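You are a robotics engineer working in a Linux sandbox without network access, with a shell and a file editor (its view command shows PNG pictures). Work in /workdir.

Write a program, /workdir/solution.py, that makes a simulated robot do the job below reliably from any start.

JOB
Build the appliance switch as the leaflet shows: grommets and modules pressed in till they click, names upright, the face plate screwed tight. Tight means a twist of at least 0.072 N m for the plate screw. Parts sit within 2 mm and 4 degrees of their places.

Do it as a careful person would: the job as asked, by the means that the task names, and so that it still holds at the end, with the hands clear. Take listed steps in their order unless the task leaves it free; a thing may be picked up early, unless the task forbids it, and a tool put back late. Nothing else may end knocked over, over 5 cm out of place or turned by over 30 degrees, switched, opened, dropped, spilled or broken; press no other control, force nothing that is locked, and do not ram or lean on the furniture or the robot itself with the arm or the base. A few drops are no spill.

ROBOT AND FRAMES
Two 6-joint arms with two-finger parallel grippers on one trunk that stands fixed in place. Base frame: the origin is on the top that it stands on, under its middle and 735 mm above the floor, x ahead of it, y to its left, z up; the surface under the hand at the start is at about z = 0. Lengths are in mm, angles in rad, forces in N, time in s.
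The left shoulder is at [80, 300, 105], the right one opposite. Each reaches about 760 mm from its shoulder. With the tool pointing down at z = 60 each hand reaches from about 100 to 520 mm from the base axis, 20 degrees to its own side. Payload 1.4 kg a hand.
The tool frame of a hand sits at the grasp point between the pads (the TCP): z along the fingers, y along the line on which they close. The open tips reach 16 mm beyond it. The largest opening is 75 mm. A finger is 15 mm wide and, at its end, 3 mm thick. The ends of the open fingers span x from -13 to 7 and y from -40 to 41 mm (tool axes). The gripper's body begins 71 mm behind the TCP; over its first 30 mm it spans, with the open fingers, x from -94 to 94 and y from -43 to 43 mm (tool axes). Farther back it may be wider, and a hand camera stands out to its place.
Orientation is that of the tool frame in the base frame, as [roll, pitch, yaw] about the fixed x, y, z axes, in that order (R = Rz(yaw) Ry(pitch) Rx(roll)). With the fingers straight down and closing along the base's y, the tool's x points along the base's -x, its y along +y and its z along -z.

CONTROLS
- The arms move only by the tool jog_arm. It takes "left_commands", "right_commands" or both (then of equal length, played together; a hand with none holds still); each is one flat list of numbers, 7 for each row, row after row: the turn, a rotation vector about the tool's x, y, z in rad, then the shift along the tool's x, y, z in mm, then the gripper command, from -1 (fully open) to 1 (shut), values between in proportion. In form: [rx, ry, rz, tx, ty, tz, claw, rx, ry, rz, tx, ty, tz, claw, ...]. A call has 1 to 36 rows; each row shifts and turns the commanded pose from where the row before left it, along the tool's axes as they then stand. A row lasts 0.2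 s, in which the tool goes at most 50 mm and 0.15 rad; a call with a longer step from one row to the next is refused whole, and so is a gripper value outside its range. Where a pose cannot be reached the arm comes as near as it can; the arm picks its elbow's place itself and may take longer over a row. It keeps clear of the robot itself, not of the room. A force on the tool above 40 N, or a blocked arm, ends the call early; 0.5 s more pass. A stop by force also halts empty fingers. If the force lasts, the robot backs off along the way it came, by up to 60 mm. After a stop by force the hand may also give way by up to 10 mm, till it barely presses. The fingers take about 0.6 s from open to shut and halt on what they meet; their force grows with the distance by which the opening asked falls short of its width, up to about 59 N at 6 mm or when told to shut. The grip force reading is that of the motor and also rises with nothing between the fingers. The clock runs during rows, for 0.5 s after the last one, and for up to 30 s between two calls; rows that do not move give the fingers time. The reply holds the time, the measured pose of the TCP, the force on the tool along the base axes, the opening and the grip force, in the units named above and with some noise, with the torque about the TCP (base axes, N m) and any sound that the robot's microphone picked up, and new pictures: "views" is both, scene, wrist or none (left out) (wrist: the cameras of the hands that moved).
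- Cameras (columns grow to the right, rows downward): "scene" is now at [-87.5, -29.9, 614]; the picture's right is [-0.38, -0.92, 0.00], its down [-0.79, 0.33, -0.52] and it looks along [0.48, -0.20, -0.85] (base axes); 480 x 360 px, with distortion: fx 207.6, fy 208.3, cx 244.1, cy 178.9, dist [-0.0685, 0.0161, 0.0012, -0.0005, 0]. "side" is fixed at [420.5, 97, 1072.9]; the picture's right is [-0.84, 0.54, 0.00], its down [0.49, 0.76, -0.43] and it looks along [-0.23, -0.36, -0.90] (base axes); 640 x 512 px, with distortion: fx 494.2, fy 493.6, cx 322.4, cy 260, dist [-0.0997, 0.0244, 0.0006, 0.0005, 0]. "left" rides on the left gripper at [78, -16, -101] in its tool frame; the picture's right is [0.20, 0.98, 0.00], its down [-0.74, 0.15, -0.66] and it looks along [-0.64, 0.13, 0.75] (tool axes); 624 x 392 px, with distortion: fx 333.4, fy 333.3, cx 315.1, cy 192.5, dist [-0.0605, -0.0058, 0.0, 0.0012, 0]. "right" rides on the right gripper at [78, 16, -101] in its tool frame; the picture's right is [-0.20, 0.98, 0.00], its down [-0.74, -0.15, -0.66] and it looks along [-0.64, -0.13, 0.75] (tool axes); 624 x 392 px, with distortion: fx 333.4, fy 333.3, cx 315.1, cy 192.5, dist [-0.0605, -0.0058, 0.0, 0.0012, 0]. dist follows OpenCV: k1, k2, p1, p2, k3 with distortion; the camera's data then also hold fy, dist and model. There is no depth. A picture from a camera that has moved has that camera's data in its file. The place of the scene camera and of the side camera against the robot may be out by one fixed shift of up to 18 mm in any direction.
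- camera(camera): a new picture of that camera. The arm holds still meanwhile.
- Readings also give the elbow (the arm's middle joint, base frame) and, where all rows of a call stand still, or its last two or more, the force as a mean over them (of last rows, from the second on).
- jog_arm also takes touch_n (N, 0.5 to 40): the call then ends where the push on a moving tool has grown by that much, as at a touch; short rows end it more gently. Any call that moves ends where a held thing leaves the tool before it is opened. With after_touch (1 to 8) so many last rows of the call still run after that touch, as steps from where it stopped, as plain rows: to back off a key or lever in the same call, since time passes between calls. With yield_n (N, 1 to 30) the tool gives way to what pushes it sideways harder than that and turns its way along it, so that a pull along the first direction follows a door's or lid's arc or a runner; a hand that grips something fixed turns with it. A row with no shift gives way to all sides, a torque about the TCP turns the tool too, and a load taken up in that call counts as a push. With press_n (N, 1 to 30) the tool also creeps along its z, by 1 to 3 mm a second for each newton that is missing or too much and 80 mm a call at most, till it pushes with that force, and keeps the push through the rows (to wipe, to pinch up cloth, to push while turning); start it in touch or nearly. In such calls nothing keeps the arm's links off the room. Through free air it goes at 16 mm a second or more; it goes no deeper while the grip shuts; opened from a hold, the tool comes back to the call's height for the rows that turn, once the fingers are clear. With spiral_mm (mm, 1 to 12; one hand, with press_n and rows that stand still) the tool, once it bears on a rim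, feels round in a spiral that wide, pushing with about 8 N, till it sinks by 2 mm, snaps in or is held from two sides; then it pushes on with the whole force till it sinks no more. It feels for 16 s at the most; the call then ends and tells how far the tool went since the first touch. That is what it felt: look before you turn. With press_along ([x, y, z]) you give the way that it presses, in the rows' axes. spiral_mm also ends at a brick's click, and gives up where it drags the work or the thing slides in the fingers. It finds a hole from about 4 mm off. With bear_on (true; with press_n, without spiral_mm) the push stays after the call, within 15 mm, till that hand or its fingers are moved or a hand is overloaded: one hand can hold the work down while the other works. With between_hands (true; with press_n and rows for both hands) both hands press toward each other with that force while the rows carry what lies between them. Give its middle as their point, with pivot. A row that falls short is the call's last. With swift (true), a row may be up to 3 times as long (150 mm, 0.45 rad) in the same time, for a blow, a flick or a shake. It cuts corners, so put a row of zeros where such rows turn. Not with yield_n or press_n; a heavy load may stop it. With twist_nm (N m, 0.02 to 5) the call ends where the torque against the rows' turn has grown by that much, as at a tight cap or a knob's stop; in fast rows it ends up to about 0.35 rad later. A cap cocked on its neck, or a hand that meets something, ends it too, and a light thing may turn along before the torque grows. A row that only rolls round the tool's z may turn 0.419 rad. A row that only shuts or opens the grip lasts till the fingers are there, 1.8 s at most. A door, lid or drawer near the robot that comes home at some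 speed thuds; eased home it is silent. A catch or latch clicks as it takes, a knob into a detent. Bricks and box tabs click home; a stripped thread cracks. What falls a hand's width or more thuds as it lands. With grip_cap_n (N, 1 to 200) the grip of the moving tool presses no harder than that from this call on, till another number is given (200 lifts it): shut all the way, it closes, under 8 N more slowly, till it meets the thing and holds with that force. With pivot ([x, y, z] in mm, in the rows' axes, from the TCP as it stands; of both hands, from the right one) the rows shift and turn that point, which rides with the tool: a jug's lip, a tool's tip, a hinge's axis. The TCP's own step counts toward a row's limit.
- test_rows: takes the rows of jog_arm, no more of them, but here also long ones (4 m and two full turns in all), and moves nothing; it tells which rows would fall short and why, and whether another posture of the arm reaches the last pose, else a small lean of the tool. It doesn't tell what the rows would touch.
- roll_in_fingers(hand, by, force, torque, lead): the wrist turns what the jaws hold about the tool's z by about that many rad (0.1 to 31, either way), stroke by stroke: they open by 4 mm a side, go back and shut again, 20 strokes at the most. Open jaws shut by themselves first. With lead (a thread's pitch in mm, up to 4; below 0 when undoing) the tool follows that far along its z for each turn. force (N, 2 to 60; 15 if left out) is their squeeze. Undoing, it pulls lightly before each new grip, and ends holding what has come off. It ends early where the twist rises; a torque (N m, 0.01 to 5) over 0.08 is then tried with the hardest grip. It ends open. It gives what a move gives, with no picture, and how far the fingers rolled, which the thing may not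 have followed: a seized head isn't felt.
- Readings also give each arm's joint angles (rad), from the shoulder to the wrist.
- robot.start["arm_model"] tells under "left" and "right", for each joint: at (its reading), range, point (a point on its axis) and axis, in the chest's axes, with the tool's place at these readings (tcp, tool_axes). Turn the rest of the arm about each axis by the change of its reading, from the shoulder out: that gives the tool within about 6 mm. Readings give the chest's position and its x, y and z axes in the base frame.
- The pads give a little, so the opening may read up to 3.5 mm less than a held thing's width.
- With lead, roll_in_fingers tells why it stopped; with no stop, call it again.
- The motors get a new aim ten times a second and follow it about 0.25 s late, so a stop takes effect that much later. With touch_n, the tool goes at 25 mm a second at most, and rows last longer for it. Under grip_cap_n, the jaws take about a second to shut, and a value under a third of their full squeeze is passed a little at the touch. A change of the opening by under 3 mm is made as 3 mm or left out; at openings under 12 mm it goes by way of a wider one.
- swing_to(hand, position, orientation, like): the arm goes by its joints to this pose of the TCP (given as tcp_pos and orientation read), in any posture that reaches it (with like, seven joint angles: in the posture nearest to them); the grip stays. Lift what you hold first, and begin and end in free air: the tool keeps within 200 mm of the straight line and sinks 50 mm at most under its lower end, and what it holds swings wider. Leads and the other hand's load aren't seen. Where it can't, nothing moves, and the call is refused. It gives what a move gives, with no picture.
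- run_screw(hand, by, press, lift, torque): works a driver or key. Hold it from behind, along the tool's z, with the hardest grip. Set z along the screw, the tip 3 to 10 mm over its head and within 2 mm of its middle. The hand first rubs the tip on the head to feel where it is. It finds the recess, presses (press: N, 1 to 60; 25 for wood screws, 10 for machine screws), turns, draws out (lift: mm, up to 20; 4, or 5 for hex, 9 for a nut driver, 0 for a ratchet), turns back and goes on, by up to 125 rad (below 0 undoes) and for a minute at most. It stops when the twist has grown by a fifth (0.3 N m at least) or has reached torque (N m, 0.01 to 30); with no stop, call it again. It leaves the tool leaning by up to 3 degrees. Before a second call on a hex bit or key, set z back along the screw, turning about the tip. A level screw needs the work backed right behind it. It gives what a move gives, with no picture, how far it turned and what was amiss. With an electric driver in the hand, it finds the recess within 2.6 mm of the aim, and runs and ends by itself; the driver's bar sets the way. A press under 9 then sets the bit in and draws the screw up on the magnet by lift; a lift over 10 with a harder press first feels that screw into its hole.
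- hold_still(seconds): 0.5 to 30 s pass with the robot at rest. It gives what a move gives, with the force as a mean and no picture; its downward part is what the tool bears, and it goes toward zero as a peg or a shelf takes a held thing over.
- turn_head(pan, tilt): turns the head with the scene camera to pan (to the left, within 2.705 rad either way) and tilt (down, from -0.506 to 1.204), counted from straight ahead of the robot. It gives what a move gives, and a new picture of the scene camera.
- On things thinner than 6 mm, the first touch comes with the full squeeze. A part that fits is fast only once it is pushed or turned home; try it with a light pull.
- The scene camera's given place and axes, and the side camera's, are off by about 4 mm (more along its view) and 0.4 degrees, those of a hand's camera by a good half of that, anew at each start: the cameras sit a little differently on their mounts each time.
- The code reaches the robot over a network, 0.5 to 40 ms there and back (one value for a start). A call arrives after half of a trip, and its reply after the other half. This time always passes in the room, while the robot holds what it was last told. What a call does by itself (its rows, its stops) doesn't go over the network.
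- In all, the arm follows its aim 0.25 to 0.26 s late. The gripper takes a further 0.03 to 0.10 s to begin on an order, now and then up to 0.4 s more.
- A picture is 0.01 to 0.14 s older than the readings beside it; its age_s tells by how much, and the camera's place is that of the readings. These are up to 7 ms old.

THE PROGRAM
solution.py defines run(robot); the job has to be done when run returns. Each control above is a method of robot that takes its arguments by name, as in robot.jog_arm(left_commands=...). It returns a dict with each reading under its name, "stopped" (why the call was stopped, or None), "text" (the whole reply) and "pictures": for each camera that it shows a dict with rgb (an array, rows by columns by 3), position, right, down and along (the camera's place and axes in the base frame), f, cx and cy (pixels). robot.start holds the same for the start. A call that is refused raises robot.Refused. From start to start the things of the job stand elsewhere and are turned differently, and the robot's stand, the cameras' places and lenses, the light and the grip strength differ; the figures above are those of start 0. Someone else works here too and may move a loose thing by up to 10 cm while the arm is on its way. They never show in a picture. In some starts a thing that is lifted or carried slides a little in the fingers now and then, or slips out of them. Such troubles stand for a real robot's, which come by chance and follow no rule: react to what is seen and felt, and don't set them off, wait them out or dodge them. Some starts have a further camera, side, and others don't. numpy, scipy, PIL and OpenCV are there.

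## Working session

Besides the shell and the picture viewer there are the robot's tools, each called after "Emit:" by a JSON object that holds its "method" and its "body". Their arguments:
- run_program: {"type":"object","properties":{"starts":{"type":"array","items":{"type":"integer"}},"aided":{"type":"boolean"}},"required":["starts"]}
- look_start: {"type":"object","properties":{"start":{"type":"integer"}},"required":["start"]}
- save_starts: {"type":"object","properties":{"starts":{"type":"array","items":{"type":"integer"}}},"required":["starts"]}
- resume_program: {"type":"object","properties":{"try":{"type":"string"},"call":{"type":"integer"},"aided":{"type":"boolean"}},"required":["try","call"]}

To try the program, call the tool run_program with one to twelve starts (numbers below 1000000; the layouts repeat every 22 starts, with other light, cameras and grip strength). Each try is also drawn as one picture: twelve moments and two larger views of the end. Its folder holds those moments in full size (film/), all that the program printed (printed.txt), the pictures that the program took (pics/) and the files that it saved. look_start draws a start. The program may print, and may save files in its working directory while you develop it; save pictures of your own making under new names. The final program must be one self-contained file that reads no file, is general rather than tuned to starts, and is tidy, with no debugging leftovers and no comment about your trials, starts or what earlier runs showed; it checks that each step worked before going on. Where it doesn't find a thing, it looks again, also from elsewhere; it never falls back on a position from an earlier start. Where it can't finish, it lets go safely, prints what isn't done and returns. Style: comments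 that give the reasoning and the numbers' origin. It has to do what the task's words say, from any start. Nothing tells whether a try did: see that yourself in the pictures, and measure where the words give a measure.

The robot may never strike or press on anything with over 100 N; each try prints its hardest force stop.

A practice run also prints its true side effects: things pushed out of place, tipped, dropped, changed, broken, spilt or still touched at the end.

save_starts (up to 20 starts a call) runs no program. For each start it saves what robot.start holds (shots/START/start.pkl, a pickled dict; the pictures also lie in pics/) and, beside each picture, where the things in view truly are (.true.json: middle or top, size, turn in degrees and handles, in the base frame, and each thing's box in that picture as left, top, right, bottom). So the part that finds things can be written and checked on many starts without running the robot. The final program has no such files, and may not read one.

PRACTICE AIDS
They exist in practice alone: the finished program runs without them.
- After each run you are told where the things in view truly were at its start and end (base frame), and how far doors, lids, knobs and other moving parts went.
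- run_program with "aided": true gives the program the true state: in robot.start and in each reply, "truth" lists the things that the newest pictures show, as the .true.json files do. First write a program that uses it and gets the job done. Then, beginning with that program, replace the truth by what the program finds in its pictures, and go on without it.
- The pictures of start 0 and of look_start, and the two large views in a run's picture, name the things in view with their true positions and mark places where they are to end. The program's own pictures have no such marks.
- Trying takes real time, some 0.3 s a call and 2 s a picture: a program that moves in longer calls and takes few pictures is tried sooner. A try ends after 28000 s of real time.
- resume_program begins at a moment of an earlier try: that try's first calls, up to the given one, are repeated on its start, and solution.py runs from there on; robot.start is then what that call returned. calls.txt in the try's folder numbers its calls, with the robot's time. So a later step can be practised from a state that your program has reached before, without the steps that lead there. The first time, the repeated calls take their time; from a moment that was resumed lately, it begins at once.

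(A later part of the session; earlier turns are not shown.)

```bash
cd /workdir && cat src/f_table.py
```

```text
# ---------------------------------------------------------------------------------------------
# What lies where
# ---------------------------------------------------------------------------------------------

ROUND = 12          # the turns of a round thing: it is gripped from one of so many sides
SURE = 0.74         # true fits have over 0.78 of their points on edges, false ones up to 0.72
LEAFLET = 155       # how far behind the box's middle the leaflet stands, at the least
OTHER_JOB = 400     # how far to its left the things of another job begin


class Kind:
    """A kind of loose thing.

    turns tells in how many ways about z it looks alike, lies at which heights it may lie. A part
    is gripped across its x, where it is width wide, with the fingertips tips over its underside.
    It counts as in its hole once it shows inside below the rim: about half as deep as it goes freely.
    """

    def __init__(self, name, shape, size, turns, lies=(0.0,), width=None, tips=None, inside=2.2, clicks=False):
        self.name, self.shape, self.size, self.turns, self.lies = name, shape, np.array(size), turns, lies
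        self.width, self.tips, self.inside, self.clicks = width, tips, inside, clicks
        # Places and turns are searched in steps that move the outline by about a cell.
        radius = np.hypot(*self.size[:2]) / 2
        self.cell = 1.5 if radius < 20 else 2.0 if radius < 50 else 3.0
        self.yaws = np.arange(0, 2 * np.pi / turns, 2.2 * self.cell / radius) if turns < ROUND else [0.0]

    def fit(self, view, T, height=1.5, front=None):
        """Fits the shape, taking it to lie about as it does at T, within so much in height."""
        tilt = 0.01 if tilt_of(T) < 0.04 else 0.04
        return Fit(view, self.shape, T, [4, 4, height, tilt, tilt, 0.15 if self.turns < ROUND else 0.01],
                   (6, 4, 3, 2), front)


GROMMETS = Kind("grommet", GROMMET, (26, 26, 16), ROUND, width=26, tips=9.0, clicks=True)
YOKES = Kind("yoke", YOKE, (48, 131, THICK), 2, (RAILS, 0.0), width=48, tips=-3.5)
MODULES = Kind("module", MODULE, (38.1, 24.6, 33.5), 1, width=38.1, tips=22.0, clicks=True)
PLATES = Kind("face plate", PLATE, (146, 146, THICK), 2, (RAILS, 0.0), width=24.4, tips=3.5, inside=1.3)
SCREWS = Kind("screw", SCREW, (9, 9, 20), ROUND, width=9, tips=13.5, inside=1.5)
BLOCKS = Kind("screw block", BLOCK, (30, 70, 20), 2)
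STANDS = Kind("driver's stand", STAND, (70, 105, 70), 2)
SMALL, FLAT, WOODEN = (GROMMETS, MODULES), (YOKES, PLATES), (BLOCKS, STANDS)

# The rockers' colours as shares of the bezel's white, in the leaflet's order.
COLOURS = {"oven": (0.74, 0.24, 0.22), "hob": (0.91, 0.5, 0.23), "hood": (0.58, 0.58, 0.59),
           "tap": (0.93, 0.78, 0.22), "fridge": (0.26, 0.37, 0.64), "freezer": (0.2, 0.2, 0.2),
           "dishes": (0.31, 0.54, 0.34), "wine": (0.42, 0.31, 0.54)}
FOREIGN = 0.25      # a colour that is more unlike them all is no rocker's

# Where the hand goes to look (x, y, z, yaw and lean in the box's frame). The first places show the
# driver's stand, the next all that is laid out to the right twice, clear of the fingers, and the
# next the rack to the left.
STAND_VIEWS = ((-73, -192, 140, 0.45), (-138, -249, 140, -0.9, 0.2), (-99, -125, 140, 0.15, 0.2))
RIGHT_VIEWS = ((0, -160, 110, -1.5), (-20, -200, 140, -1.5), (-60, -240, 110, -0.3), (-80, -260, 110, -1.2),
               (-100, -260, 140, -1.8), (-220, -200, 110, 0), (-80, -100, 110, -1.8))
LEFT_VIEWS = ((-165, 170, 130, 1.57), (-80, 170, 130, 1.57), (-20, 160, 130, 1.3))
OTHER_VIEWS = ((0, -70, 130, -0.6), (-130, -130, 130, -0.9), (-200, -280, 130, -1.6), (-140, -20, 130, -1.7),
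               (-140, 20, 130, 1.7), (0, 70, 130, 0.6), (-120, 250, 130, 1.0), (-220, 200, 130, 1.6))


def rocker_colour(view, T):
    """The rocker's colour as a share of the bezel's white, or None where they don't show.

    Gloss only ever lightens a colour, so the darker of the rocker's two faces is taken. The
    colour bleeds into the narrow bezel, so the whitest places on that are taken.
    """
    high = BEZEL[1]
    faces = [view.colours(apply(T, [(x + dx, y, high + z) for dx in (-1.5, 1.5) for y in (-5, 0, 5)]))
             for x, z in ((-9, 1.5), (1, 3))]
    bezel = view.colours(apply(T, [(x, y, high) for x in (-16.5, 17) for y in range(-9, 10, 3)]))
    if min(map(len, [*faces, bezel])) < 4:
        return None
    white = bezel[np.argsort(bezel.min(1))[-3:]].mean(0)
    return min((np.median(face, 0) for face in faces), key=np.sum) / np.maximum(white, 0.02)


def upright(view, T):
    """How much whiter a module is where T has its name than at the other end (-1 to 1)."""
    name, rocker = (view.colours(apply(T, [(side * x, y, BEZEL[1] + 0.75) for x in (9.5, 11, 12.5)
                                           for y in range(-7, 8, 2)])) for side in (1, -1))
    if min(len(name), len(rocker)) < 12:
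        return 0.0
    name, rocker = np.percentile(name.min(1), 80), np.percentile(rocker.min(1), 80)     # between the letters
    return (name - rocker) / max(name, rocker, 0.05)


def unlike(colour, name):
    """How far a colour is from that of this module, with some gloss or shade on it."""
    true = np.array(COLOURS[name])
    gloss, shade = np.meshgrid(np.arange(-0.15, 0.7, 0.05), np.arange(0.55, 1.16, 0.05))
    seen = (true + gloss[..., None] * (1 - true)) * shade[..., None]
    return (np.linalg.norm(seen - colour, axis=2) + 0.2 * abs(gloss) + 0.2 * abs(shade - 1)).min()


class Thing:
    def __init__(self, kind, T, sure=False):
        self.kind, self.pose = kind, T
        self.distance, self.match, self.colours = np.inf, 0.0, []
        # Toward a module's name, summed over all sightings, since glare can spoil a single one.
        self.pointing = 3 * T[:3, 0] if sure else np.zeros(3)

    def block(self):
        return self.pose @ pose((0, 0, self.kind.size[2] / 2)), self.kind.size / 2

    def note(self, view, fit):
        """Takes in a sighting; the nearest one gives the pose."""
        distance = np.linalg.norm(view.camera[:3, 3] - fit.pose[:3, 3])
        if distance < self.distance + 30:
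            level = tilt_of(self.pose) < 0.04
            self.pose = flat(*fit.pose[:3, 3], yaw_of(fit.pose)) if level else fit.pose
            self.distance = distance
        self.match = max(self.match, fit.match)
        if self.kind is MODULES:
            colour = rocker_colour(view, fit.pose)
            self.colours += [] if colour is None else [colour]
            self.pointing = self.pointing + fit.pose[:3, 0] * (upright(view, fit.pose) + 0.02)
            if self.pointing @ self.pose[:3, 0] < 0:
                self.pose = self.pose @ flat(yaw=np.pi)

    def unlike(self, name):
        """Over all sightings; one that is far off, as at a shadow's edge, does not decide."""
        return np.mean([min(unlike(colour, name), 0.3) for colour in self.colours] or [np.inf])


class Table:
    """The box with what is in it, and the loose things as the hand camera last saw them."""

    def __init__(self, eye):
        self.eye, self.arm, self.things = eye, eye.arm, []
        self.layout = None                          # where the box stood at first
        self.built = BOX                            # in the box's frame
        self.names = list(COLOURS)                  # of the modules that are not in yet

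    def all(self, kind):
        return [thing for thing in self.things if thing.kind is kind]

    def forget(self, thing):
        self.things = [other for other in self.things if other is not thing]

    def work(self):
        """The box and what is in it, in the base frame."""
        return Shape((self.built, self.eye.box))

    def scan(self, view, kinds):
        """Enters the things of these kinds that show in the near part of a view."""
        ahead = apply(view.camera, (0, -30, 250))
        for kind in kinds:
            radius, count = 250 if kind in WOODEN else 190, 10 if kind in SMALL else 3
            for height in kind.lies:
                for _, T in search(view, kind.shape, flat(*ahead[:2], height), radius, kind.yaws, kind.cell, count):
                    self.enter(view, kind, T)

    def may_lie(self, kind, T):
        """False in the box, in the leaflet's pictures, at the other job and out of reach."""
        x, y, _ = apply(inverse(self.layout), T[:3, 3])
        return (abs(apply(inverse(self.eye.box), T[:3, 3])[:2]).max() > 95 and y < OTHER_JOB
                and x < LEAFLET + (40 if y < -280 else 0) and self.arm.reach(T) < (600 if kind is STANDS else 540))

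    def enter(self, view, kind, T):
        """Enters a thing if it does lie at about T."""
        fit = kind.fit(view, T)
        if kind is MODULES and fit.match > 0.5:
            # The outline is the same either way round, all but the rocker's.
            fit = max(fit, kind.fit(view, fit.pose @ flat(yaw=np.pi)),
                      key=lambda fit: fit.match + upright(view, fit.pose))
        # Plain blocks have few edges, which floor boards and furniture can mimic.
        if fit.match < SURE + 0.08 * (kind in WOODEN) or fit.shown < 0.6 or not self.may_lie(kind, fit.pose):
            return
        new = Thing(kind, T)
        new.note(view, fit)
        if kind is MODULES and min(map(new.unlike, COLOURS)) > FOREIGN:
            return
        for thing in self.things:
            distance = apart(thing.pose, fit.pose)
            if thing.kind is kind and distance < 12:
                return thing.note(view, fit)
            if distance < (kind.size[:2].min() + thing.kind.size[:2].min()) / 2 - 4:
                # Two things cannot be in one place: the better fit stays.
                if thing.match > fit.match + 0.03:
                    return
                self.forget(thing)
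        self.things.append(new)

    def confirm(self, thing, view, radius):
        """Takes a thing's pose afresh from a close view. If it is gone, it is forgotten."""
        kind = thing.kind
        guesses = [thing.pose] + [T for _, T in search(view, kind.shape, thing.pose, radius, [0.0], kind.cell)]
        # Far from the box the calibrated height may be out by a centimetre.
        fit = max((kind.fit(view, T, 4, self.work()) for T in guesses), key=lambda fit: fit.match)
        if fit.match < SURE - 0.06 or fit.shown < 0.25:
            self.forget(thing)
            self.scan(view, [kind])
            raise Failed(f"the {kind.name} is not where it was seen")
        thing.distance = np.inf
        thing.note(view, fit)
        if thing.pose[:3, 0] @ fit.pose[:3, 0] < 0:
            raise Failed("from close by, the module lies the other way round")

    def look_from(self, T):
        """Looks from a pose, or from nearer the arm's axis if the driver is or may be in the way."""
        arm = self.arm
        if not self.all(STANDS) or clearance(arm.outline(T, 0), self.obstacles()) < 15:
            T = arm.drawn_in(T, arm.ring)
        arm.ask(0)                                  # shut fingers hide least
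        arm.travel(T)
        return self.eye.look()

    def scan_from(self, place, kinds):
        self.scan(self.look_from(self.layout @ hand_at(*place)), kinds)
        if self.all(STANDS):
            # The wrist's motor reaches 145 mm beyond the TCP, the driver 30 mm from its middle.
            self.arm.ring = min(340, *(self.arm.reach(stand.pose) - 175 for stand in self.all(STANDS)))

    def survey(self):
        self.layout = self.eye.box
        for place in STAND_VIEWS:
            if not self.all(STANDS):
                self.scan_from(place, WOODEN)
        for place in RIGHT_VIEWS:
            self.scan_from(place, SMALL + WOODEN)
        for place in LEFT_VIEWS:
            self.scan_from(place, FLAT)

    def choose(self, kind, name):
        """The thing to take, or None. Names are given out to all modules at once, by colour."""
        things = self.all(kind)
        if kind is MODULES and things:
            costs = np.array([[thing.unlike(other) for thing in things] for other in self.names])
            for row, column in zip(*optimize.linear_sum_assignment(np.minimum(costs, FOREIGN))):
                if self.names[row] == name and costs[row, column] < FOREIGN:
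                    return things[column]
            return None
        best = max((thing.match for thing in things), default=0)
        return min((thing for thing in things if thing.match > best - 0.12), default=None,
                   key=lambda thing: apart(thing.pose, self.eye.box))

    def find(self, kind, name=None):
        """Gives a thing, looking for it from one place after another if it is not known."""
        usual = LEFT_VIEWS if kind in FLAT else RIGHT_VIEWS
        others = [place for place in OTHER_VIEWS + RIGHT_VIEWS + LEFT_VIEWS if place not in usual]
        for place in (*usual, *others):
            # Grey is told from glossy black, or yellow from orange, only once both have been seen.
            doubtful = name and len(self.all(kind)) < len(self.names) and place in usual
            if self.choose(kind, name) and not doubtful:
                break
            self.scan_from(place, [kind])
        thing = self.choose(kind, name)
        if thing is None:
            raise Failed(f"no {kind.name} is to be found")
        return thing

    def find_fallen(self, kind, last):
        """Gives a flat part that has left the fingers at last, or None. It may lean on anything
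        there, so all heights and tilts are tried."""
        bearing = np.arctan2(*(last[:2, 3] - self.arm.axis)[::-1])
        tilts = [tilt for tilt in itertools.product(np.arange(-3, 4) * 0.16, repeat=2) if np.hypot(*tilt) < 0.52]
        for yaw in bearing + np.array([0, -0.8, 0.8]):
            view, guesses = self.look_from(hand_at(*(last[:2, 3] - 30 * heading(yaw)), 160, yaw)), []
            for tilt, height in itertools.product(tilts, range(4, 85, 10)):
                around = pose((*last[:2, 3], height), turn([*tilt, 0])) @ flat(yaw=yaw_of(last))
                guesses += search(view, kind.shape, around, 80, np.arange(-0.6, 0.61, 0.08), 4)
            fits = [Fit(view, kind.shape, T, [6, 6, 8, 0.1, 0.1, 0.1], (10, 8, 6, 4, 3, 2), self.work())
                    for _, T in sorted(guesses, key=lambda guess: -guess[0])[:30]]
            fit = max((fit for fit in fits if fit.shown > 0.4), key=lambda fit: fit.match, default=None)
            if fit and fit.match > 0.8:
                return Thing(kind, fit.pose)

    def obstacles(self, but=None):
        """Blocks that the hand has to keep off, besides the box."""
        blocks = [thing.block() for thing in self.things if thing is not but]
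        blocks += [(stand.pose @ pose((0, 0, 150)), np.array([23, 23, 80])) for stand in self.all(STANDS)]
        # The leaflet stands behind box and screw block, and leans back by 25 degrees or more.
        foot = max([LEAFLET - 8] + [apply(inverse(self.layout), block.pose[:3, 3])[0] + 25
                                    for block in self.all(BLOCKS)])
        leaflet = self.layout @ pose((foot, 0, 0), turn([0, np.radians(25), 0])) @ pose((50, -20, 170))
        return blocks + [(leaflet, np.array([50, 240, 170])), (pose((0, 0, -50)), np.array([2e3, 2e3, 50]))]


def clearance(points, blocks):
    """The least distance of the points from the blocks; below 0 where they are inside."""
    least = np.inf
    for B, half in blocks:
        beyond = abs(apply(inverse(B), points)) - half
        least = min(least, (np.linalg.norm(np.maximum(beyond, 0), axis=1) + np.minimum(beyond.max(1), 0)).min())
    return least
```

View /workdir/runs/059_start143/film.png

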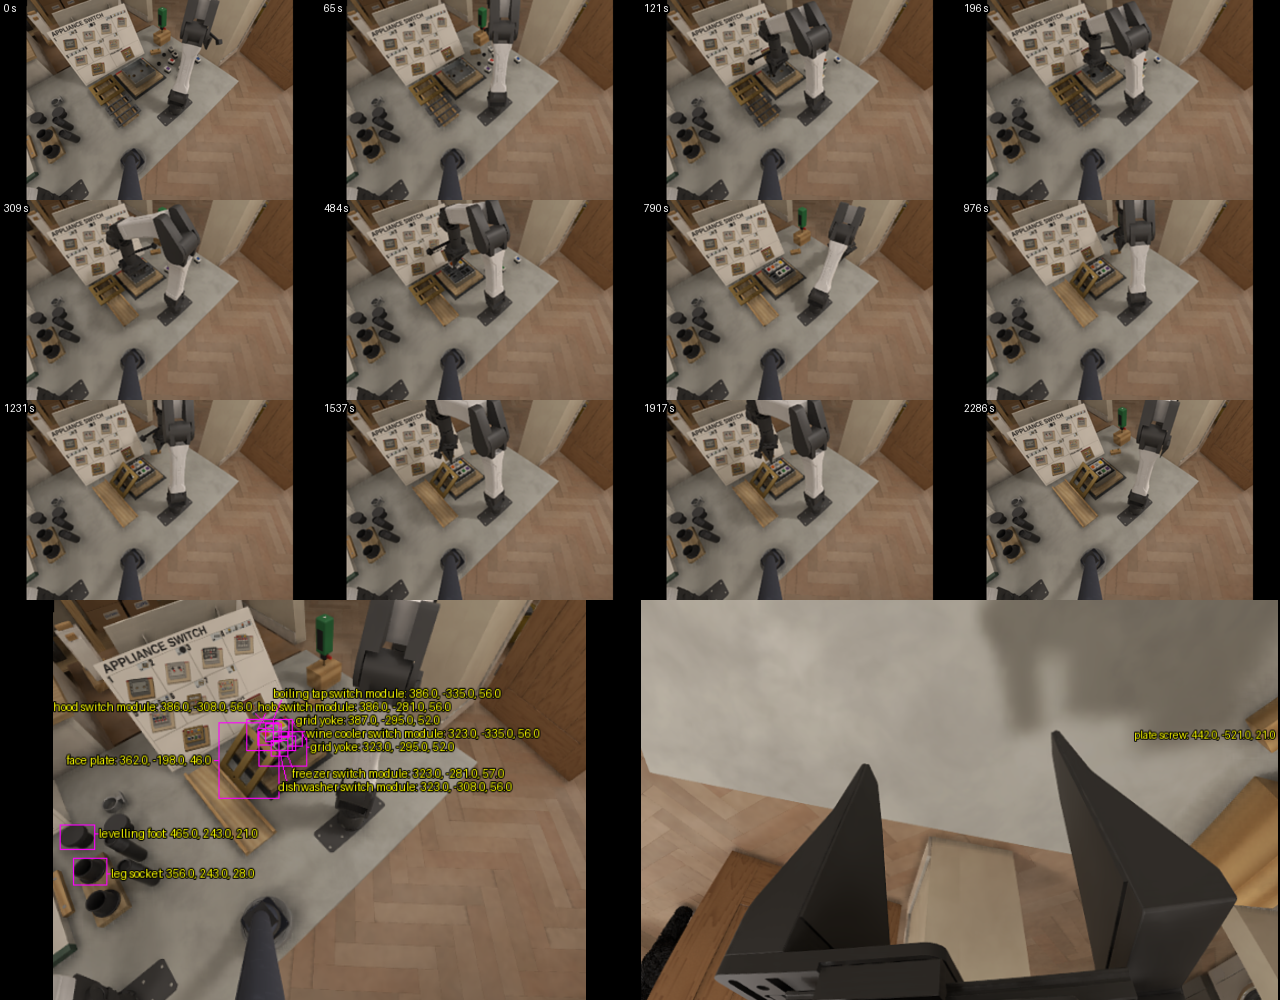

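```bash
cd /workdir && grep -n -A14 "== face plate" runs/059_start143/notes.txt | cut -c1-260; echo; grep -A14 "== tap module" runs/059_start147/notes.txt | cut -c1-260; echo;  grep -A30 "== hood module" runs/059_start149/notes.txt | cut -c1-260; echo; grep -A50 "== face plate" runs/059_start149/notes.txt | cut -c1-260
```

```text
319:[526 v138 852s] == face plate call 526
320-[526 v138 852s]   plan_grasp [ 397. -102.   18.] yaw 89 z [ 0. -0. -1.] aside 0 open 38 room 21.5
321-[529 v139 862s]   confirm face plate 0.85/0.7 [0.5 1.4 1.  4.1 0.4 0.1] 
322-[529 v139 862s]   plan_grasp [ 398. -101.   19.] yaw 89 z [ 0. -0. -1.] aside 0 open 38 room 22.5
323-[531 v140 864s]   confirm face plate 0.84/0.6 [-0.1 -0.4  0.2  4.5 -0.4 -1. ] 
324-[534 v141 866s]   confirm face plate 0.83/0.7 [-0.4  0.4 -0.3  4.5  1.7  2.6] 
325-[535 v141 867s]   shut_on 23.40 57.00 held [-0.7 -0.  19.3] off -0.28
326-[538 v142 870s]   find_held 0.91 n1 [ 0.1  0.3  0.  -3.6  0.6  0.9] 23.40
327-[538 v142 870s]   pick done
328-[539 v142 873s]   !! send stopped in row 15 (right hand): the held thing left the tool; the commanded pose is now the measured one
329-[540 v142 874s]   sits False 0.91/0.6 [-0.1 -0.3  0.   3.6 -0.6  0.9]
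330-[546 v145 910s]   find_fallen last [ 362. -280.   88.] -> None [([362.0, -198.0, 46.0], -90.0, 36)]
331-[584 v163 1000s]   !! pick no face plate is to be found
332-[585 v163 1002s]   sits False 0.19/0.3 [ -1.5   0.6   0.4 -14.1   7.2  -7.2]
333-[591 v166 1039s]   find_fallen last [ 362. -280.   88.] -> None [([362.0, -198.0, 46.0], -90.0, 36)]

[177 v53 281s] == tap module call 177
[178 v53 281s]   plan_grasp [ 193. -366.   -0.] yaw -93 z [ 0. -0. -1.] aside 0 open 52 room 21.7
[181 v54 291s]   !! confirm the module is not where it was seen
[202 v54 294s]   plan_grasp [ 141. -344.    0.] yaw -92 z [-0.    0.39 -0.92] aside 0 open 52 room 19.3
[204 v55 298s]   !! confirm the module is not where it was seen
[481 v55 301s]   !! plan_grasp the module is out of reach
[756 v55 362s]   !! plan_grasp the module is out of reach
[1031 v55 424s]   !! plan_grasp the module is out of reach
[1306 v55 486s]   !! plan_grasp the module is out of reach
[1581 v55 548s]   !! plan_grasp the module is out of reach
[1856 v55 608s]   !! plan_grasp the module is out of reach
[2131 v55 671s]   !! plan_grasp the module is out of reach
[2406 v55 733s]   !! plan_grasp the module is out of reach
[2681 v55 794s]   !! plan_grasp the module is out of reach
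[2956 v55 856s]   !! plan_grasp the module is out of reach

[217 v64 350s] == hood module call 217
[217 v64 350s]   plan_grasp [ 393. -620.    3.] yaw -88 z [ 0. -0. -1.] aside 0 open 52 room 11.7
[219 v65 354s]   confirm module 0.98/1.0 [  1.3   0.6   2.3 -14.7  -1.    7.9] [0.39 0.39 0.4 ]
[219 v65 354s]   plan_grasp [ 394. -620.    5.] yaw -88 z [ 0. -0. -1.] aside 0 open 52 room 11.2
[221 v66 356s]   confirm module 0.96/1.0 [ -1.    0.6   0.3 -14.9   1.    2.2] [0.49 0.5  0.52]
[221 v66 356s]   !! pick a pose on the way is out of reach
[224 v66 359s]   plan_grasp [ 393. -619.    5.] yaw -88 z [ 0. -0. -1.] aside 0 open 52 room 12.2
[226 v67 364s]   confirm module 0.98/1.0 [  1.   -0.5   0.1 -14.1  -4.    1.1] [0.39 0.39 0.4 ]
[226 v67 364s]   plan_grasp [ 394. -620.    5.] yaw -88 z [ 0. -0. -1.] aside 0 open 52 room 11.1
[228 v68 366s]   confirm module 0.92/1.0 [ -1.1   0.9   0.6 -14.4   1.7  -0.8] [0.52 0.53 0.55]
[228 v68 366s]   !! pick a pose on the way is out of reach
[231 v68 369s]   plan_grasp [ 393. -619.    5.] yaw -88 z [ 0. -0. -1.] aside 0 open 52 room 12.3
[233 v69 373s]   confirm module 0.98/1.0 [  0.6  -0.5  -0.1 -15.5   0.7  -2.3] [0.41 0.41 0.42]
[233 v69 373s]   plan_grasp [ 394. -620.    5.] yaw -88 z [ 0. -0. -1.] aside 0 open 52 room 11.6
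[235 v70 375s]   confirm module 0.94/1.0 [ -0.7   0.4   0.1 -15.8   2.7   2.3] [0.49 0.51 0.52]
[235 v70 375s]   !! pick a pose on the way is out of reach
[238 v70 378s]   plan_grasp [ 393. -620.    5.] yaw -88 z [ 0. -0. -1.] aside 0 open 52 room 12.2
[240 v71 383s]   confirm module 0.98/1.0 [  0.7  -0.4  -0.  -14.8   0.6  -1. ] [0.4  0.41 0.41]
[240 v71 383s]   plan_grasp [ 394. -620.    5.] yaw -88 z [ 0. -0. -1.] aside 0 open 52 room 11.4
[242 v72 384s]   confirm module 0.92/1.0 [  0.5   0.3   1.2 -15.6   0.1   0.7] [0.5  0.5  0.51]
[242 v72 384s]   !! pick a pose on the way is out of reach
[245 v72 388s]   plan_grasp [ 394. -620.    6.] yaw -88 z [ 0. -0. -1.] aside 0 open 52 room 11.7
[247 v73 392s]   confirm module 0.98/1.0 [ -0.   -0.2  -0.4 -13.8  -2.1  -2.6] [0.4 0.4 0.4]
[247 v73 392s]   plan_grasp [ 394. -620.    5.] yaw -88 z [ 0. -0. -1.] aside 0 open 52 room 11.3
[249 v74 393s]   confirm module 0.96/1.0 [ -0.1   0.3   0.7 -16.2   0.   -1.5] [0.49 0.51 0.52]
[249 v74 393s]   !! pick a pose on the way is out of reach
[252 v74 397s]   plan_grasp [ 394. -620.    6.] yaw -88 z [ 0. -0. -1.] aside 0 open 52 room 11.8
[254 v75 401s]   confirm module 0.98/1.0 [ -0.2   0.3  -0.4 -12.2  -2.    4.1] [0.39 0.39 0.4 ]
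[254 v75 401s]   plan_grasp [ 394. -620.    5.] yaw -88 z [ 0. -0. -1.] aside 0 open 52 room 11.7
[256 v76 402s]   confirm module 0.94/1.0 [ -0.2  -0.5   0.6 -17.3  -0.3   0.5] [0.48 0.5  0.51]
[256 v76 402s]   !! pick a pose on the way is out of reach

[542 v144 819s] == face plate call 542
[542 v144 819s]   plan_grasp [343. -98.  19.] yaw 80 z [ 0. -0. -1.] aside 0 open 38 room 22.8
[545 v145 828s]   confirm face plate 0.96/0.7 [-0.5  1.7 -0.3 12.4  2.1  8.1] 
[545 v145 828s]   plan_grasp [343. -96.  19.] yaw 81 z [ 0. -0. -1.] aside 0 open 38 room 22.5
[547 v146 830s]   confirm face plate 0.90/0.6 [-0.5  0.   0.2 12.8  2.7  0.7] 
[551 v147 833s]   confirm face plate 0.90/0.6 [-0.4 -0.2  0.2 13.1  1.4 -0.4] 
[552 v147 834s]   shut_on 23.60 50.10 held [-0.8 -0.  19.1] off -0.70
[555 v148 836s]   find_held 0.94 n1 [ -0.    0.   -0.1 -13.4  -3.1  -0.2] 23.60
[555 v148 836s]   pick done
[557 v149 840s]   held 0.94 [ 0.1  0.   0.1  1.1  0.8 -1.6] 23.60
[557 v149 840s]   see_box [0.62, 0.58, 0.65, 0.52, 0.8, 0.67, 0.56, 0.38] [-1.3 -1.   0.6  0.4  5.9 -0.7]
[561 v149 854s]   !! send stopped in row 10 (right hand): the held thing left the tool; the commanded pose is now the measured one
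[565 v150 857s]   see_box [0.82] [-0.1  0.3  0.3  3.6 -6.9 -1.5]
[567 v151 864s]   see_box [0.78] [-0.6 -1.3  0.5 -4.2 -4.8  0. ]
[569 v152 870s]   see_box [0.54, 0.53, 0.73, 0.47, 0.81, 0.61, 0.34, 0.33] [-0.4  0.2  0.2  2.1 -0.1  1.1]
[569 v152 870s]   sits False 0.96/0.7 [ 0.4  0.1  0.7 -1.  69.4  0.1]
[569 v152 870s]   plan_grasp [ 345. -300.   65.] yaw -90 z [ 0.08 -0.   -1.  ] aside 0 open 38 room 68.2
[571 v153 885s]   confirm face plate 0.92/0.6 [-0.1 -0.8  0.8 -3.4 -0.7 -5.2] 
[571 v153 885s]   plan_grasp [ 345. -300.   66.] yaw -90 z [ 0.08 -0.   -1.  ] aside 0 open 38 room 69.0
[573 v154 890s]   confirm face plate 0.93/0.5 [ 0.  -0.1 -0.6  0.3 -1.5  0.2] 
[576 v155 893s]   confirm face plate 0.89/0.5 [-0.4 -2.3 -0.2  0.5 -1.6  1.4] 
[577 v155 894s]   shut_on 23.60 49.70 held [ 0.7 -0.  19.3] off -0.80
[581 v156 897s]   find_held 0.67 n46 [ 0.1 -1.5 -4.  -1.2 31.6  1.9] 23.60
[581 v156 897s]   pick done
[584 v157 908s]   held 0.56 [ -0.3  -0.1  -0.1  -3.9 -12.3  -0.6] 23.60
[584 v157 908s]   see_box [0.8] [-0.7 -0.3  0.6 -0.9 -0.1  0.5]
[586 v158 912s]   held 0.60 [ -0.3  -0.1  -0.2  -3.  -13.5   1.4] 23.60
[586 v158 912s]   see_box [0.54, 0.63, 0.66, 0.61, 0.81, 0.57, 0.69, 0.63] [-1.  -0.4  0.8  6.1 -4.6 -3.8]
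[588 v159 918s]   held 0.67 [ -0.3  -0.   -0.1  -1.  -12.6   2.1] 23.60
[588 v159 918s]   see_box [0.66, 0.63, 0.69, 0.63, 0.74, 0.65, 0.59, 0.75] [-0.2 -0.7  0.8  5.4 -7.3 -4.3]
[588 v159 918s]   line_up [  0.1   0.3   7.9  -2.8 -26.5  -4.3] shift [-0.7   0.01]
[590 v160 922s]   held 0.54 [ -0.3  -0.1  -0.3  -0.7 -14.4   1. ] 23.60
[590 v160 922s]   see_box [0.64, 0.51, 0.55, 0.48, 0.79, 0.79, 0.26, 0.5] [-0.8  0.2  0.2 11.  -6.5 -2.5]
[590 v160 922s]   see_entry [ -1.2   0.   -2.7 -14.7  13.4  -5.3]
[595 v160 930s]   insert done
[596 v161 930s]   see_box [0.7, 0.57, 0.47, 0.46, 0.7, 0.7, 0.44, 0.68] [-0.6 -0.6  0.2  4.1 -4.2 -3.9]
[598 v162 940s]   see_box [0.8] [ 0.  -1.8  0.3 -4.7 -5.2 -1.2]
[600 v163 946s]   see_box [0.81] [-0.5  0.5  0.4  1.9 -4.6  1.2]
[600 v163 946s]   sits False 0.96/0.7 [-0.5 -0.7  0.5 -1.  -0.4 -4.9]
[600 v163 946s]   plan_grasp [ 344. -300.   69.] yaw -90 z [ 0. -0. -1.] aside 0 open 33 room 72.3
[602 v164 953s]   confirm face plate 0.96/0.6 [ 0.5 -1.1  0.3 -1.   7.8 -9.8] 
[602 v164 953s]   plan_grasp [ 344. -301.   69.] yaw 90 z [ 0. -0. -1.] aside 0 open 38 room 72.6
[605 v165 963s]   confirm face plate 0.96/0.6 [-0.2  0.4 -0.3 -0.2  2.  11.5] 
[608 v166 966s]   confirm face plate 0.89/0.6 [-0.3 -0.1 -0.2  1.3  2.2  0.3] 
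[609 v166 966s]   shut_on 23.60 49.80 held [ 0.8 -0.  17.9] off 0.69
[612 v167 969s]   find_held 0.98 n1 [-0.  -0.1 -1.4 -4.5 11.9 -3.5] 23.60
[612 v167 969s]   pick done
[614 v168 970s]   held 0.97 [ 0.  -0.  -0.1  0.1 -0.4  0. ] 23.60
[614 v168 970s]   see_box [0.61, 0.65, 0.69, 0.58, 0.71, 0.6, 0.42, 0.39] [-1.3 -0.4  0.6 -3.4 15.9  6.4]
[617 v169 979s]   held 0.99 [-0.   0.  -0.  -0.4  0.   0.4] 23.60
[617 v169 979s]   see_box [0.7, 0.58, 0.6, 0.55, 0.76, 0.78, 0.53, 0.39] [-0.4 -1.   0.9  4.4 -6.3 -5. ]
```

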